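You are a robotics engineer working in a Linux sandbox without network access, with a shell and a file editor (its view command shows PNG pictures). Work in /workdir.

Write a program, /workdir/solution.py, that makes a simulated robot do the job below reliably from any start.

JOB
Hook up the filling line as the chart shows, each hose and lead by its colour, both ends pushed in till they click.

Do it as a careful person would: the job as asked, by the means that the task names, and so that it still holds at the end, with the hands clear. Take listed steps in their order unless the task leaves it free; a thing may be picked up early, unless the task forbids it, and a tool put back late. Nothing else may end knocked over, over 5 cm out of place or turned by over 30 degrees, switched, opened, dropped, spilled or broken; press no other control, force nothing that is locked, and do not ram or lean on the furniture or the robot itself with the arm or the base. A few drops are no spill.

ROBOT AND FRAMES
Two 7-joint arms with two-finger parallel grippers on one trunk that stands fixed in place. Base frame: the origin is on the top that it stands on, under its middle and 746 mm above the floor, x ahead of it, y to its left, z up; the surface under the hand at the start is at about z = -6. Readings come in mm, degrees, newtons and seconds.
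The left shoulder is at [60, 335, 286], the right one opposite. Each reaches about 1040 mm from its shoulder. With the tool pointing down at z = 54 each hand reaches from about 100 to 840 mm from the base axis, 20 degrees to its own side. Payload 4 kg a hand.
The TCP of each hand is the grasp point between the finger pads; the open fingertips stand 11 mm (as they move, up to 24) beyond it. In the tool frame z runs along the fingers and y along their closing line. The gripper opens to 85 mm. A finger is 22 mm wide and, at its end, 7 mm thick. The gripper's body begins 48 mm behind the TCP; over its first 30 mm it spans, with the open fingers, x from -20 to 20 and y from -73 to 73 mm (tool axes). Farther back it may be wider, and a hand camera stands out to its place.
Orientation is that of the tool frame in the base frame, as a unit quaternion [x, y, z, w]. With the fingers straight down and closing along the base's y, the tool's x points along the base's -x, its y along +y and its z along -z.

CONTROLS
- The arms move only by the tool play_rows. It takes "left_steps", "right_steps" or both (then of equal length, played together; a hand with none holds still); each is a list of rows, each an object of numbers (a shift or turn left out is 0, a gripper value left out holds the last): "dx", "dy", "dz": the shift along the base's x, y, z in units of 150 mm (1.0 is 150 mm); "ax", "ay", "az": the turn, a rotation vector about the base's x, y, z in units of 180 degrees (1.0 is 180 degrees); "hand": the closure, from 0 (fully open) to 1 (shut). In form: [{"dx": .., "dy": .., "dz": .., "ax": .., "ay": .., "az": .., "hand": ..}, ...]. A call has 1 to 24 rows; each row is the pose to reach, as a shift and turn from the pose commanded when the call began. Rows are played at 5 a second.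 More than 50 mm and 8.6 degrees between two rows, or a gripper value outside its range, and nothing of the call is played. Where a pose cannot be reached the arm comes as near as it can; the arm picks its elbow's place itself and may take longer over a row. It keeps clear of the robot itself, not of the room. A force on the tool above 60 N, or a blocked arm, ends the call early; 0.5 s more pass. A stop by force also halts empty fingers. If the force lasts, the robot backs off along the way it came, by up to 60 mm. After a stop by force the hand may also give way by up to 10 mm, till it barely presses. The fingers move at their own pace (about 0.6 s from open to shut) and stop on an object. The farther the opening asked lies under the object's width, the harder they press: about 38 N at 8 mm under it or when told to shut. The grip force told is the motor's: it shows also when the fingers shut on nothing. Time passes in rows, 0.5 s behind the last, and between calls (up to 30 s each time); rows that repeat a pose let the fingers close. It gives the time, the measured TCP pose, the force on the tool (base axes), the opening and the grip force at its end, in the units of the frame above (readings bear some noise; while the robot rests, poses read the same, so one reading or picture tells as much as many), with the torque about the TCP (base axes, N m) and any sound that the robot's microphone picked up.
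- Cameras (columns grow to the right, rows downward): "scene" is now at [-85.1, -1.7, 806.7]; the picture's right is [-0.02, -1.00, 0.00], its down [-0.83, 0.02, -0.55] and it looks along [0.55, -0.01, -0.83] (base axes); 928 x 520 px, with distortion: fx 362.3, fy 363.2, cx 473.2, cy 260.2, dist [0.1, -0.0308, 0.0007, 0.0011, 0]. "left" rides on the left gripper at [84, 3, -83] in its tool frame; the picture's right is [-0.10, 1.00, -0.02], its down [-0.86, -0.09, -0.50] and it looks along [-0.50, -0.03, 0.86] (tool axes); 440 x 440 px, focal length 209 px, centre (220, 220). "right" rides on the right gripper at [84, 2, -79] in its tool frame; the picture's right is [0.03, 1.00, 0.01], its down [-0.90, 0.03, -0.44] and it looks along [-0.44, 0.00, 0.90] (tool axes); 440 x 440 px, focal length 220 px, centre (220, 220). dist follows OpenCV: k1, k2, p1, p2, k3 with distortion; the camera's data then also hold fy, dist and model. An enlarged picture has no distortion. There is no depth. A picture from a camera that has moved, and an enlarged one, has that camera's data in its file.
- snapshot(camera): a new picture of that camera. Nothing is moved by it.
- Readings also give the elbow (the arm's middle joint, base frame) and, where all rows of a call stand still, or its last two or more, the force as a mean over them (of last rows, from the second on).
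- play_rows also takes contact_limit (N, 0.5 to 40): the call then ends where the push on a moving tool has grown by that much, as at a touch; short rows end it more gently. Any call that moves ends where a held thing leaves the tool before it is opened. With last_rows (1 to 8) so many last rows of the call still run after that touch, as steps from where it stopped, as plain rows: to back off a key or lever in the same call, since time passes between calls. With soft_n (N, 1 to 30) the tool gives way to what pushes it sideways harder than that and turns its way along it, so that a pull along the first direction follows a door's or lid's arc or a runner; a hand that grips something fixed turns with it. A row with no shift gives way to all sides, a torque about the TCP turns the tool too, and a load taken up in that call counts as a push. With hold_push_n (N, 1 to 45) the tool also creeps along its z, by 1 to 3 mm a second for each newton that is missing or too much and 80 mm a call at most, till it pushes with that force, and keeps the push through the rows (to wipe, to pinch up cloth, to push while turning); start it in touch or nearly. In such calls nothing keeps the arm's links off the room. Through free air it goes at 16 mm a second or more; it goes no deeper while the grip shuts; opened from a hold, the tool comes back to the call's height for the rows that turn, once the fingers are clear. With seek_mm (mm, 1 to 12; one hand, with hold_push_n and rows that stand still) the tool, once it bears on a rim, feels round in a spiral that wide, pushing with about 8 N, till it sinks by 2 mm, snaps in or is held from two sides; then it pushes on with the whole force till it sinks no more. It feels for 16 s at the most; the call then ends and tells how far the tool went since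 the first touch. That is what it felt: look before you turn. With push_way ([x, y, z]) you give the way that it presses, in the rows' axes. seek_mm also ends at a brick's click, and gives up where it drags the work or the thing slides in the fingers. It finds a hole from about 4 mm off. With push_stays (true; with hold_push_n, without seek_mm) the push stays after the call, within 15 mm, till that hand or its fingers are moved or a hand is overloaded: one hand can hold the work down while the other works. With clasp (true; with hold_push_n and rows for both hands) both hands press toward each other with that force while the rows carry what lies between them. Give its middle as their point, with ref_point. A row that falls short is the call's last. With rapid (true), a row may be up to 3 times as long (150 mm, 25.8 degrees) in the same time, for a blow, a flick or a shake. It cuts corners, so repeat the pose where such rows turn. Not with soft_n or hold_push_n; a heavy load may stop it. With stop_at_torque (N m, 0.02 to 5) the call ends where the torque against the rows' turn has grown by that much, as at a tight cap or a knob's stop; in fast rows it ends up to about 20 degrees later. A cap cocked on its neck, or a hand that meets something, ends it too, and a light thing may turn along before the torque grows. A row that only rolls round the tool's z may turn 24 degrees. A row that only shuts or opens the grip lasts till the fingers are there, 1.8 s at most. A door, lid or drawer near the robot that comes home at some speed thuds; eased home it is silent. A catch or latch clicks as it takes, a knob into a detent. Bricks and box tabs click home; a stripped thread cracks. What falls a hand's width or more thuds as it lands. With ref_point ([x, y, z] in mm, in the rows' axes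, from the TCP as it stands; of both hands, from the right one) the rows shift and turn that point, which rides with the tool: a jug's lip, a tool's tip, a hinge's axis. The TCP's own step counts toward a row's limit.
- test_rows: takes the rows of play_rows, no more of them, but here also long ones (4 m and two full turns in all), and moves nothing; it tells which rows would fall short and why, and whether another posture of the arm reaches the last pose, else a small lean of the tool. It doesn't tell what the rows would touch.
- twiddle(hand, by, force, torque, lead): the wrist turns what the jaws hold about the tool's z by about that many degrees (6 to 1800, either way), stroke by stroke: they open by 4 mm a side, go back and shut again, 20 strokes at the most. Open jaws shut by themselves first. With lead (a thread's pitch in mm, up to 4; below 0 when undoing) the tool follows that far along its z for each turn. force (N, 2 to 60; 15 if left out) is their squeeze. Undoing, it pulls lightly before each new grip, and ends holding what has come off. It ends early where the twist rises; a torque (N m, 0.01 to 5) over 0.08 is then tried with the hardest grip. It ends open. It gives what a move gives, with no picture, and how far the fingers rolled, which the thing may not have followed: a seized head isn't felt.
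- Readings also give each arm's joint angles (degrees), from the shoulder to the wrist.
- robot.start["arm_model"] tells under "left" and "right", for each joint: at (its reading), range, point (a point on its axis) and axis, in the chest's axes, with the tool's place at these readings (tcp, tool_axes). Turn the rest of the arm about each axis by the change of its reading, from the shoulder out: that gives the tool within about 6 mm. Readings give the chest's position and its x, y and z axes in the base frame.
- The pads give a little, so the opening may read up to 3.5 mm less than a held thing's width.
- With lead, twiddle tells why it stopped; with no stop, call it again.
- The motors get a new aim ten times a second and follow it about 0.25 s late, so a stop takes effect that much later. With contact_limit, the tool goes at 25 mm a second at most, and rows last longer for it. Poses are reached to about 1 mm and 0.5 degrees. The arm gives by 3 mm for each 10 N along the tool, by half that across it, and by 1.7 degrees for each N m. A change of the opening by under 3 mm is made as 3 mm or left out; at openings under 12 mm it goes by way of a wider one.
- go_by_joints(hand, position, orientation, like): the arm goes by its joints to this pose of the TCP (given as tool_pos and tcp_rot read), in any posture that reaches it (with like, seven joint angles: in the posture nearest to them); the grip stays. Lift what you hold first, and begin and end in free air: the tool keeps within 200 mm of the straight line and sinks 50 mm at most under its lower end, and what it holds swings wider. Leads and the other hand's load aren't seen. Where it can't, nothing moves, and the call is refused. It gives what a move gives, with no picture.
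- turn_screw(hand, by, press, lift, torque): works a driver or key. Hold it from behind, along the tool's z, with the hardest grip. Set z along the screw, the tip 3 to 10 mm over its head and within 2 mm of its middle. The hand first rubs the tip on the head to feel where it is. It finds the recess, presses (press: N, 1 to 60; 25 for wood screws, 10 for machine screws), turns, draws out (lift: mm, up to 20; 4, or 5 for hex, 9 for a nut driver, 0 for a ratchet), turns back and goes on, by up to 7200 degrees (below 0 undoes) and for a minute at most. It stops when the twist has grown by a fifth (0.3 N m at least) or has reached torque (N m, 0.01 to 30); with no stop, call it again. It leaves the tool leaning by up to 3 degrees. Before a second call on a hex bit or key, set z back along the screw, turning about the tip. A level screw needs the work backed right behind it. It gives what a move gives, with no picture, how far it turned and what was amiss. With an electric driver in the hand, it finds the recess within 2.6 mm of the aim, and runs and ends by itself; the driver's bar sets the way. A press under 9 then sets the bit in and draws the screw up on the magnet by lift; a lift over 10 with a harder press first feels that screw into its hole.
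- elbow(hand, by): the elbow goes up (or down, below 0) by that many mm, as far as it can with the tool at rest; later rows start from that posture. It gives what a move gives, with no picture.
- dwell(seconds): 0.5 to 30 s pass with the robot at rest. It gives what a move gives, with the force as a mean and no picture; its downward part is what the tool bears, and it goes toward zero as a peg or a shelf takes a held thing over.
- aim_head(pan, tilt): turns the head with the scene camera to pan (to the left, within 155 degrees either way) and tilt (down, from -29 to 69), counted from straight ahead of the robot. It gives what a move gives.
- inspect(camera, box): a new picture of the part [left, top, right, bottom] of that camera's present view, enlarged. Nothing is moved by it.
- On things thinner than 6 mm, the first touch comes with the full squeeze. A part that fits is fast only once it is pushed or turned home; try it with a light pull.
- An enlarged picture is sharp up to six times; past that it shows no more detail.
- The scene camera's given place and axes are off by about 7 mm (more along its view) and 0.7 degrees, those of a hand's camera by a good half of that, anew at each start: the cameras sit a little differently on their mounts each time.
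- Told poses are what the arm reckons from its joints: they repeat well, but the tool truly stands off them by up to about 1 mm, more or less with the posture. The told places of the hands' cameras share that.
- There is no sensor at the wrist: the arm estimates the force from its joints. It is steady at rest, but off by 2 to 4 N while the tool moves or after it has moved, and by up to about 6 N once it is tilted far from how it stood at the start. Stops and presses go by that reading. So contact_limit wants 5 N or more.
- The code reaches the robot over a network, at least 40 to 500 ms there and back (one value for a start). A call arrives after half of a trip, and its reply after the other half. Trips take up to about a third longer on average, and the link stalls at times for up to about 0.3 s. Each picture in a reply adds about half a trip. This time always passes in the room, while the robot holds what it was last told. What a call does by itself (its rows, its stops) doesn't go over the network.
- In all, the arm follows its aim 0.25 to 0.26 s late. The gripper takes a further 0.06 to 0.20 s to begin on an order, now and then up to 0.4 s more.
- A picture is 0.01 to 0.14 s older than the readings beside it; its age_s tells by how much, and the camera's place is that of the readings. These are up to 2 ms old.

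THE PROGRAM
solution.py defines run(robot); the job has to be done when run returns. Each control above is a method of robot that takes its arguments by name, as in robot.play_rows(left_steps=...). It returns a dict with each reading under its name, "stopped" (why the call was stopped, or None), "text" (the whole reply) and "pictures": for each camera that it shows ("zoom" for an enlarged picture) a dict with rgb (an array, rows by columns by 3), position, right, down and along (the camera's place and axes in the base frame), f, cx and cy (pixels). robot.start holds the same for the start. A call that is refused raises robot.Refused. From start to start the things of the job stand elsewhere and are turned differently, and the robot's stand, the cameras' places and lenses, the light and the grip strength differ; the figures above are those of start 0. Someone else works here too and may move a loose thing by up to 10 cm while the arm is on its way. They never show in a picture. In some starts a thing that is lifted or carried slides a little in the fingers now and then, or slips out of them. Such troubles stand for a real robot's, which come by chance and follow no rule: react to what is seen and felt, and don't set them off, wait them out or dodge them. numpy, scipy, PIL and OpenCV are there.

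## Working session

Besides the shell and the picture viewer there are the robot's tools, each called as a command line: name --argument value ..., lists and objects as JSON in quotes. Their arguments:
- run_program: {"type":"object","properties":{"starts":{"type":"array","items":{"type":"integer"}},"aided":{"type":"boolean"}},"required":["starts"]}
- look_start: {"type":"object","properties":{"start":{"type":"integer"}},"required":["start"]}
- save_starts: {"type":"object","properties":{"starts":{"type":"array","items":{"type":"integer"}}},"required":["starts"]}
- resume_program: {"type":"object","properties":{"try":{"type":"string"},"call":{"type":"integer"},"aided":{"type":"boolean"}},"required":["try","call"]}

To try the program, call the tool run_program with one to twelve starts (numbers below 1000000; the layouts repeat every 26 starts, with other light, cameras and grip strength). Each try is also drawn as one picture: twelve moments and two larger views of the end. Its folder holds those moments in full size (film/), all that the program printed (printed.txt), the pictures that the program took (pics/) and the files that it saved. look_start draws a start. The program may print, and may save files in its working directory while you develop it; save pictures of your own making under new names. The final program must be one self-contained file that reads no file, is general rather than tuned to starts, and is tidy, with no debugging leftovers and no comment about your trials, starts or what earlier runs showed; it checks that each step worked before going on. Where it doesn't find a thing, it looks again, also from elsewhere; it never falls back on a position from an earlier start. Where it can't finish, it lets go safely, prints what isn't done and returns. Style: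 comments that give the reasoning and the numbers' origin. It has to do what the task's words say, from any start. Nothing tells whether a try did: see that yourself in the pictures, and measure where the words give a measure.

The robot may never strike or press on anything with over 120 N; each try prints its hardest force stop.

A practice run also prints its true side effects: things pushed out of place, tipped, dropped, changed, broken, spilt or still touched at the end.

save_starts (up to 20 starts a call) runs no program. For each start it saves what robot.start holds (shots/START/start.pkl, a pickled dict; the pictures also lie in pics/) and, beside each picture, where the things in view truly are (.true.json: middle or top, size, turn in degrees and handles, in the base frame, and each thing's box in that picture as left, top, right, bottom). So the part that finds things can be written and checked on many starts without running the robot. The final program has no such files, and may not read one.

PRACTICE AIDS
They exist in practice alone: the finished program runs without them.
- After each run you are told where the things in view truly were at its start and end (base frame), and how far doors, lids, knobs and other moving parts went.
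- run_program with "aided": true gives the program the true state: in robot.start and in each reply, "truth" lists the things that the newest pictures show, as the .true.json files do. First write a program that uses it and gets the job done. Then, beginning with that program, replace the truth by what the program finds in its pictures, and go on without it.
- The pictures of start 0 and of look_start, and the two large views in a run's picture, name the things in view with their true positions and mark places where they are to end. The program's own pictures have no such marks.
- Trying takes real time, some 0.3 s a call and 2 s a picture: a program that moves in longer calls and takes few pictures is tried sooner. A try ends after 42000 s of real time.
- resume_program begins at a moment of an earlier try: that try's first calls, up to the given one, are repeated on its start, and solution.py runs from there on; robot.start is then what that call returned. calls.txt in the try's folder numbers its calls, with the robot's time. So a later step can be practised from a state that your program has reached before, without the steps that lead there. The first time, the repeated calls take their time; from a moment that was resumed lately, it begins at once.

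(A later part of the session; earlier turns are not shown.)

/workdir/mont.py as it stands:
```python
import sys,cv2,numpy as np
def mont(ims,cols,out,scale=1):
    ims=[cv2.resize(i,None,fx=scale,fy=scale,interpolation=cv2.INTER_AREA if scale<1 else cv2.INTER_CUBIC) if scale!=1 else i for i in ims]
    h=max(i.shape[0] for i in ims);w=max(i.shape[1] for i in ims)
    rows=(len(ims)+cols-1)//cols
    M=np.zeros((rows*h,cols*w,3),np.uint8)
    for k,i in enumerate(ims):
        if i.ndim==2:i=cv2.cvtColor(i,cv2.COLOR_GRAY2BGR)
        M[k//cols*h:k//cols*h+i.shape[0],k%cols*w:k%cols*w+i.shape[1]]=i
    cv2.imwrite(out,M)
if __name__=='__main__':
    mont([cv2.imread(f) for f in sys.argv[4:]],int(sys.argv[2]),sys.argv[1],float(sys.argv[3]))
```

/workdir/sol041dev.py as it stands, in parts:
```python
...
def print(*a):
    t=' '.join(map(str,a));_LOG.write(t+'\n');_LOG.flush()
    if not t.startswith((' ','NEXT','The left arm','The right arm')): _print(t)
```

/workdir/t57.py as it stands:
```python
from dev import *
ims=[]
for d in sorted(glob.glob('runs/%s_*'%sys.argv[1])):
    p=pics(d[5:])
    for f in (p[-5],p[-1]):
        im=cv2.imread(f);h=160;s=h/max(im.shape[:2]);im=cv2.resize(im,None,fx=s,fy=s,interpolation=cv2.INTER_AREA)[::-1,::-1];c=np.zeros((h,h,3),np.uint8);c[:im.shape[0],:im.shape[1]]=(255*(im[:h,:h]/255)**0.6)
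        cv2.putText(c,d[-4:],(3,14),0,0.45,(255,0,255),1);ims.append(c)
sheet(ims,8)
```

View /workdir/v/a.png

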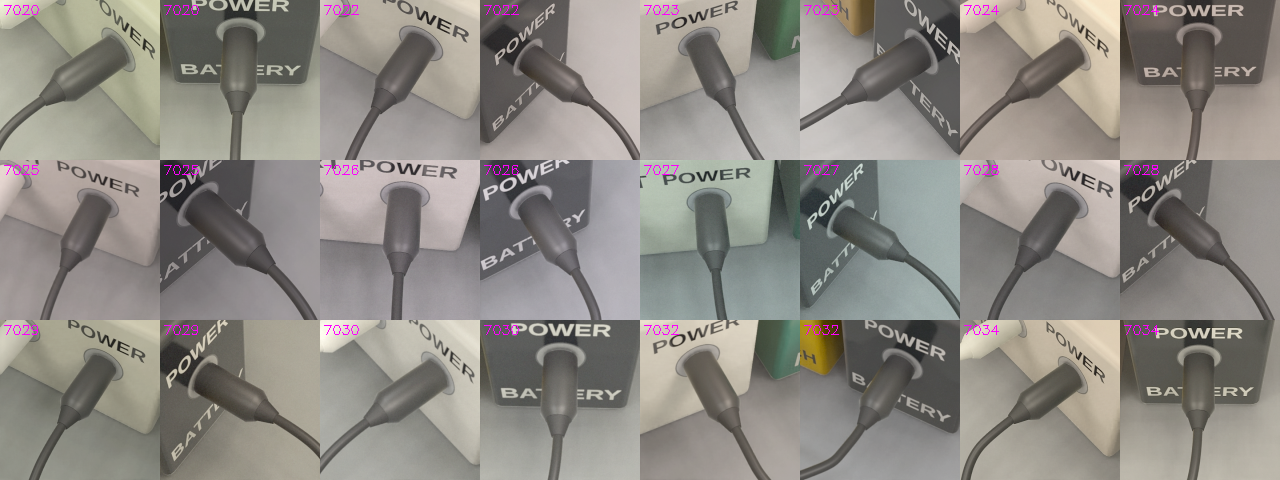

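run_program --starts '[7036,7038,7039,7040,7041,7033,7035]'

```text
start 7036: the program ran to its end; ended at 910 s after 511 calls; force stops 0; side effects: none; picture: runs/056_start7036/film.png
truly, at the start (base frame, mm): red hose middle [450.0, 179.0, 4.0]; red coupler middle [452.0, 299.0, 7.0], turned 180.0 degrees; red coupler middle [458.0, 60.0, 7.0], turned 3.0 degrees; yellow hose middle [431.0, 274.0, 4.0]; yellow coupler middle [484.0, 375.0, 6.0], turned 152.0 degrees; yellow coupler middle [383.0, 170.0, 7.0], turned -31.0 degrees; blue hose middle [248.0, 189.0, 3.0]; blue coupler middle [214.0, 365.0, 7.0], turned 15.0 degrees; blue coupler middle [260.0, 9.0, 7.0], turned -1.0 degrees; green hose middle [191.0, -229.0, 3.0]; green coupler middle [132.0, -61.0, 7.0], turned -149.0 degrees; green coupler middle [198.0, -405.0, 7.0], turned -6.0 degrees; white lead middle [427.0, -295.0, 2.0]; white plug middle [387.0, -130.0, 5.0], turned 42.0 degrees; white plug middle [374.0, -473.0, 6.0], turned -179.0 degrees; black lead middle [307.0, -274.0, 2.0]
truly, at the end (base frame, mm): red hose middle [416.0, 173.0, 41.0]; red coupler middle [483.0, 225.0, 45.0], turned 86.0 degrees; red coupler middle [478.0, 125.0, 45.0], turned -69.0 degrees; yellow hose middle [410.0, 52.0, 40.0]; yellow coupler middle [475.0, 75.0, 45.0], turned -96.0 degrees; yellow coupler middle [471.0, 5.0, 45.0], turned -90.0 degrees; blue hose middle [382.0, -147.0, 32.0]; blue coupler middle [470.0, -40.0, 44.0], turned -90.0 degrees; blue coupler middle [459.0, -250.0, 44.0], turned 132.0 degrees; green hose middle [380.0, -181.0, 35.0]; green coupler middle [467.0, -85.0, 44.0], turned 85.0 degrees; green coupler middle [457.0, -295.0, 45.0], turned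 80.0 degrees; white lead middle [373.0, -244.0, 22.0]; white plug middle [466.0, -135.0, 44.0], turned -91.0 degrees; white plug middle [453.0, -365.0, 44.0], turned -94.0 degrees; black lead middle [368.0, -298.0, 23.0]
All twelve ends are home as the chart shows.

start 7038: the program ran to its end; ended at 803 s after 494 calls; force stops 0; side effects: none; picture: runs/056_start7038/film.png
truly, at the start (base frame, mm): red hose middle [369.0, -42.0, 4.0]; red coupler middle [386.0, 77.0, 7.0], turned -12.0 degrees; red coupler middle [356.0, -162.0, 7.0], turned 172.0 degrees; yellow hose middle [273.0, 123.0, 4.0]; yellow coupler middle [280.0, 237.0, 7.0], turned 173.0 degrees; yellow coupler middle [273.0, 8.0, 7.0], turned 0.0 degrees; blue hose middle [82.0, -63.0, 3.0]; blue coupler middle [73.0, 109.0, 7.0], turned -16.0 degrees; blue coupler middle [181.0, -196.0, 7.0], turned -126.0 degrees; green hose middle [164.0, -352.0, 3.0]; green coupler middle [221.0, -186.0, 7.0], turned -27.0 degrees; white lead middle [347.0, -283.0, 2.0]; white plug middle [321.0, -94.0, 6.0], turned -158.0 degrees; white plug middle [416.0, -450.0, 6.0], turned 45.0 degrees; black lead middle [367.0, -458.0, 2.0]; black plug middle [274.0, -279.0, 6.0], turned -152.0 degrees
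truly, at the end (base frame, mm): red hose middle [362.0, 103.0, 40.0]; red coupler middle [420.0, 166.0, 45.0], turned -90.0 degrees; red coupler middle [430.0, 66.0, 45.0], turned -82.0 degrees; yellow hose middle [375.0, -18.0, 40.0]; yellow coupler middle [436.0, 16.0, 45.0], turned -86.0 degrees; yellow coupler middle [443.0, -53.0, 45.0], turned 107.0 degrees; blue hose middle [378.0, -216.0, 36.0]; blue coupler middle [448.0, -98.0, 45.0], turned 97.0 degrees; blue coupler middle [470.0, -307.0, 45.0], turned 96.0 degrees; green hose middle [382.0, -251.0, 32.0]; green coupler middle [453.0, -143.0, 45.0], turned -79.0 degrees; green coupler middle [475.0, -351.0, 45.0], turned 97.0 degrees; white lead middle [387.0, -322.0, 23.0]; white plug middle [459.0, -192.0, 45.0], turned -84.0 degrees; white plug middle [483.0, -421.0, 45.0], turned -104.0 degrees; black lead middle [388.0, -371.0, 23.0]
All twelve ends are home as the chart shows.

start 7039: the program ran to its end; ended at 1036 s after 530 calls; force stops 0; side effects: none; picture: runs/056_start7039/film.png
truly, at the start (base frame, mm): red hose middle [412.0, 128.0, 4.0]; red coupler middle [374.0, 241.0, 7.0], turned -160.0 degrees; red coupler middle [446.0, 13.0, 7.0], turned 13.0 degrees; yellow hose middle [270.0, 146.0, 4.0]; yellow coupler middle [278.0, 260.0, 7.0], turned -3.0 degrees; yellow coupler middle [262.0, 31.0, 7.0], turned 164.0 degrees; blue hose middle [202.0, -62.0, 3.0]; blue coupler middle [161.0, 106.0, 7.0], turned -155.0 degrees; blue coupler middle [168.0, -234.0, 7.0], turned -26.0 degrees; green hose middle [287.0, -420.0, 3.0]; green coupler middle [332.0, -247.0, 7.0], turned -18.0 degrees; green coupler middle [265.0, -598.0, 7.0], turned 177.0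 degrees; white lead middle [413.0, -347.0, 2.0]; white plug middle [426.0, -159.0, 6.0], turned -161.0 degrees; white plug middle [442.0, -524.0, 6.0], turned 32.0 degrees; black lead middle [261.0, -265.0, 2.0]
truly, at the end (base frame, mm): red hose middle [389.0, 123.0, 41.0]; red coupler middle [447.0, 185.0, 45.0], turned 92.0 degrees; red coupler middle [457.0, 86.0, 46.0], turned -73.0 degrees; yellow hose middle [402.0, 1.0, 40.0]; yellow coupler middle [462.0, 36.0, 45.0], turned -85.0 degrees; yellow coupler middle [470.0, -34.0, 45.0], turned -93.0 degrees; blue hose middle [404.0, -197.0, 35.0]; blue coupler middle [474.0, -78.0, 45.0], turned 95.0 degrees; blue coupler middle [496.0, -287.0, 45.0], turned 96.0 degrees; green hose middle [409.0, -230.0, 30.0]; green coupler middle [479.0, -123.0, 45.0], turned -59.0 degrees; green coupler middle [501.0, -332.0, 45.0], turned -85.0 degrees; white lead middle [412.0, -298.0, 23.0]; white plug middle [485.0, -173.0, 45.0], turned 95.0 degrees; white plug middle [509.0, -402.0, 45.0], turned -94.0 degrees; black lead middle [412.0, -350.0, 28.0]
Trying again, since the green plug has shifted too far in the fingers.
All twelve ends are home as the chart shows.

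start 7040: the program ran to its end; ended at 937 s after 555 calls; force stops 0; side effects: none; picture: runs/056_start7040/film.png
truly, at the start (base frame, mm): red hose middle [344.0, 88.0, -4.0]; red coupler middle [377.0, 203.0, -1.0], turned 164.0 degrees; red coupler middle [316.0, -27.0, -1.0], turned -14.0 degrees; yellow hose middle [244.0, 212.0, -4.0]; yellow coupler middle [299.0, 312.0, -1.0], turned -33.0 degrees; yellow coupler middle [202.0, 105.0, -1.0], turned 162.0 degrees; blue hose middle [98.0, 23.0, -5.0]; blue coupler middle [147.0, 197.0, -1.0], turned -17.0 degrees; blue coupler middle [44.0, -149.0, -1.0], turned 159.0 degrees; green hose middle [189.0, -375.0, -5.0]; green coupler middle [149.0, -203.0, -1.0], turned -152.0 degrees; white lead middle [330.0, -185.0, -6.0]; white plug middle [231.0, -24.0, -2.0], turned 33.0 degrees; white plug middle [356.0, -373.0, -2.0], turned -11.0 degrees; black lead middle [256.0, -200.0, -6.0]; black plug middle [197.0, 1.0, -2.0], turned 16.0 degrees
truly, at the end (base frame, mm): red hose middle [339.0, 153.0, 32.0]; red coupler middle [405.0, 207.0, 37.0], turned 92.0 degrees; red coupler middle [400.0, 107.0, 37.0], turned 87.0 degrees; yellow hose middle [333.0, 31.0, 32.0]; yellow coupler middle [398.0, 57.0, 37.0], turned -87.0 degrees; yellow coupler middle [395.0, -13.0, 37.0], turned -85.0 degrees; blue hose middle [306.0, -165.0, 27.0]; blue coupler middle [393.0, -58.0, 37.0], turned -98.0 degrees; blue coupler middle [383.0, -268.0, 37.0], turned -110.0 degrees; green hose middle [305.0, -199.0, 24.0]; green coupler middle [391.0, -103.0, 37.0], turned -89.0 degrees; green coupler middle [381.0, -313.0, 37.0], turned -93.0 degrees; white lead middle [298.0, -270.0,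 17.0]; white plug middle [389.0, -153.0, 37.0], turned -20.0 degrees; white plug middle [379.0, -383.0, 37.0], turned 89.0 degrees; black lead middle [293.0, -320.0, 14.0]
All twelve ends are home as the chart shows.

start 7041: the program ran to its end; ended at 877 s after 530 calls; force stops 0; side effects: none; picture: runs/056_start7041/film.png
truly, at the start (base frame, mm): red hose middle [444.0, 109.0, 3.0]; red coupler middle [434.0, 228.0, 6.0], turned -175.0 degrees; red coupler middle [459.0, -8.0, 6.0], turned 3.0 degrees; yellow hose middle [256.0, 228.0, 3.0]; yellow coupler middle [206.0, 331.0, 6.0], turned 30.0 degrees; yellow coupler middle [287.0, 119.0, 6.0], turned -168.0 degrees; blue hose middle [329.0, 230.0, 2.0]; blue coupler middle [258.0, 395.0, 6.0], turned -157.0 degrees; blue coupler middle [398.0, 65.0, 6.0], turned 18.0 degrees; green hose middle [140.0, -248.0, 2.0]; green coupler middle [169.0, -89.0, 6.0], turned -35.0 degrees; green coupler middle [218.0, -400.0, 6.0], turned -132.0 degrees; white lead middle [425.0, -303.0, 4.0]; white plug middle [392.0, -119.0, 5.0], turned -7.0 degrees; white plug middle [466.0, -488.0, 5.0], turned -166.0 degrees; black lead middle [403.0, -252.0, 1.0]
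truly, at the end (base frame, mm): red hose middle [403.0, 175.0, 38.0]; red coupler middle [460.0, 238.0, 44.0], turned -86.0 degrees; red coupler middle [469.0, 138.0, 44.0], turned -84.0 degrees; yellow hose middle [413.0, 55.0, 39.0]; yellow coupler middle [474.0, 89.0, 44.0], turned -84.0 degrees; yellow coupler middle [481.0, 19.0, 44.0], turned -85.0 degrees; blue hose middle [416.0, -146.0, 31.0]; blue coupler middle [485.0, -26.0, 44.0], turned -92.0 degrees; blue coupler middle [505.0, -235.0, 44.0], turned 97.0 degrees; green hose middle [417.0, -178.0, 35.0]; green coupler middle [489.0, -71.0, 44.0], turned -84.0 degrees; green coupler middle [509.0, -279.0, 44.0], turned 92.0 degrees; white lead middle [422.0, -240.0, 24.0]; white plug middle [495.0, -120.0, 44.0], turned -83.0 degrees; white plug middle [517.0, -349.0, 44.0], turned -45.0 degrees; black lead middle [425.0, -292.0, 23.0]
Trying again, since the red plug has shifted too far in the fingers.
All twelve ends are home as the chart shows.

start 7033: the program ran to its end; ended at 945 s after 503 calls; force stops 0; side effects: none; picture: runs/056_start7033/film.png
truly, at the start (base frame, mm): red hose middle [423.0, 78.0, -5.0]; red coupler middle [447.0, 195.0, -1.0], turned -6.0 degrees; red coupler middle [390.0, -38.0, -1.0], turned -18.0 degrees; yellow hose middle [396.0, 198.0, -5.0]; yellow coupler middle [447.0, 301.0, -1.0], turned 153.0 degrees; yellow coupler middle [345.0, 95.0, -1.0], turned -25.0 degrees; blue hose middle [180.0, 107.0, -5.0]; blue coupler middle [201.0, 281.0, -1.0], turned -21.0 degrees; blue coupler middle [237.0, -53.0, -1.0], turned -145.0 degrees; green hose middle [154.0, -352.0, -5.0]; green coupler middle [194.0, -176.0, -1.0], turned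 -2.0 degrees; white lead middle [372.0, -339.0, -6.0]; white plug middle [364.0, -148.0, -2.0], turned -174.0 degrees; white plug middle [405.0, -522.0, -3.0], turned 27.0 degrees; black lead middle [337.0, -401.0, -4.0]; black plug middle [399.0, -204.0, -2.0], turned -20.0 degrees
truly, at the end (base frame, mm): red hose middle [426.0, 120.0, 31.0]; red coupler middle [492.0, 174.0, 37.0], turned 88.0 degrees; red coupler middle [489.0, 74.0, 37.0], turned -96.0 degrees; yellow hose middle [422.0, -3.0, 32.0]; yellow coupler middle [487.0, 24.0, 37.0], turned 84.0 degrees; yellow coupler middle [485.0, -46.0, 36.0], turned -99.0 degrees; blue hose middle [399.0, -199.0, 24.0]; blue coupler middle [484.0, -91.0, 37.0], turned 88.0 degrees; blue coupler middle [478.0, -301.0, 36.0], turned 89.0 degrees; green hose middle [398.0, -235.0, 27.0]; green coupler middle [483.0, -136.0, 36.0], turned -40.0 degrees; green coupler middle [477.0, -346.0, 36.0], turned 90.0 degrees; white lead middle [396.0, -310.0, 15.0]; white plug middle [482.0, -186.0, 37.0], turned -92.0 degrees; white plug middle [475.0, -416.0, 36.0], turned 90.0 degrees; black lead middle [391.0, -349.0, 13.0]
All twelve ends are home as the chart shows.

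start 7035: the program ran to its end; ended at 866 s after 502 calls; force stops 0; side effects: none; picture: runs/056_start7035/film.png
truly, at the start (base frame, mm): red hose middle [466.0, 159.0, 0.0]; red coupler middle [464.0, 279.0, 3.0], turned 4.0 degrees; red coupler middle [454.0, 40.0, 3.0], turned 168.0 degrees; yellow hose middle [418.0, 206.0, 0.0]; yellow coupler middle [424.0, 319.0, 3.0], turned 173.0 degrees; yellow coupler middle [420.0, 91.0, 3.0], turned 1.0 degrees; blue hose middle [269.0, 187.0, -1.0]; blue coupler middle [304.0, 364.0, 3.0], turned -13.0 degrees; blue coupler middle [232.0, 11.0, 3.0], turned -5.0 degrees; green hose middle [193.0, -269.0, -1.0]; green coupler middle [193.0, -92.0, 3.0], turned -171.0 degrees; white lead middle [268.0, -120.0, -2.0]; white plug middle [346.0, 58.0, 2.0], turned 154.0 degrees; white plug middle [239.0, -308.0, 2.0], turned 4.0 degrees; black lead middle [285.0, -221.0, -3.0]; black plug middle [346.0, -23.0, 2.0], turned 166.0 degrees
truly, at the end (base frame, mm): red hose middle [444.0, 197.0, 37.0]; red coupler middle [512.0, 248.0, 41.0], turned -94.0 degrees; red coupler middle [503.0, 148.0, 41.0], turned 87.0 degrees; yellow hose middle [432.0, 77.0, 36.0]; yellow coupler middle [499.0, 98.0, 41.0], turned -95.0 degrees; yellow coupler middle [492.0, 29.0, 41.0], turned 89.0 degrees; blue hose middle [397.0, -119.0, 28.0]; blue coupler middle [488.0, -16.0, 41.0], turned -98.0 degrees; blue coupler middle [469.0, -225.0, 41.0], turned 108.0 degrees; green hose middle [393.0, -153.0, 32.0]; green coupler middle [484.0, -61.0, 41.0], turned 83.0 degrees; green coupler middle [465.0, -270.0, 41.0], turned 76.0 degrees; white lead middle [383.0, -223.0, 24.0]; white plug middle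 [480.0, -111.0, 41.0], turned 86.0 degrees; white plug middle [459.0, -340.0, 41.0], turned 85.0 degrees; black lead middle [377.0, -273.0, 17.0]
All twelve ends are home as the chart shows.
```

```bash
cd /workdir && rm -f v/a.png && python3 t57.py 056 && python3 - <<'E'
from dev import *
a=cv2.imread('v/a.png');f=sorted(glob.glob('runs/056_start7041/film/*'));print([os.path.basename(x) for x in f][-4:])
b=cv2.imread('runs/056_start7041/film.png');print(b.shape)
b=b[int(b.shape[0]*0.55):];b=cv2.resize(b,(1280,int(b.shape[0]*1280/b.shape[1])),interpolation=cv2.INTER_AREA)
cv2.imwrite('v/a.png',np.vstack([a,b]))
E
cmp solution.py sol055.py && cmp solution.py runs/056_start7041/solution.py && echo same; grep -h "Trying" runs/05[56]*/printed.txt | sort | uniq -c
```

```text
['08_475s.png', '09_659s.png', '10_774s.png', '11_877s.png']
(1000, 1280, 3)
same
      1 Trying again, since a finger came down on something beside the blue cord.
      2 Trying again, since a finger came down on something beside the red cord.
      1 Trying again, since the fingers did not get beside the red plug.
      1 Trying again, since the green plug has shifted too far in the fingers.
      1 Trying again, since the red plug has shifted too far in the fingers.
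```

View /workdir/v/a.png

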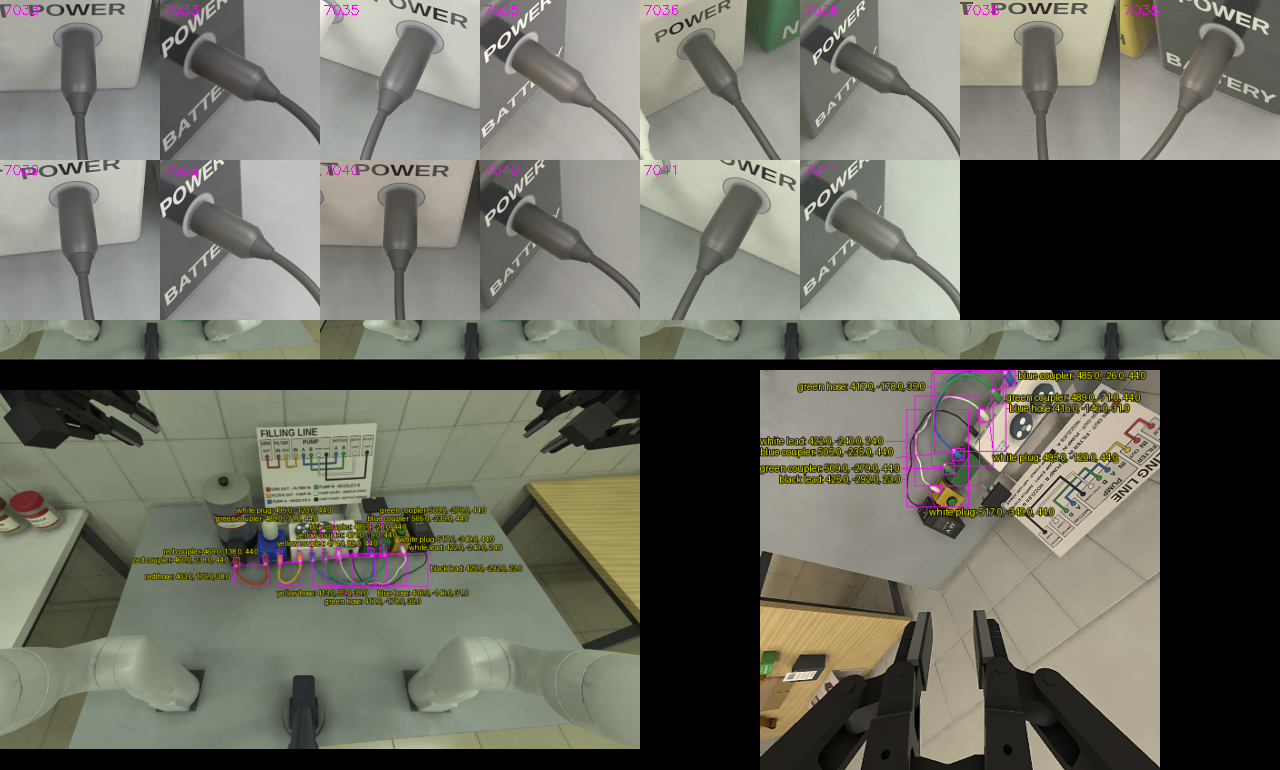

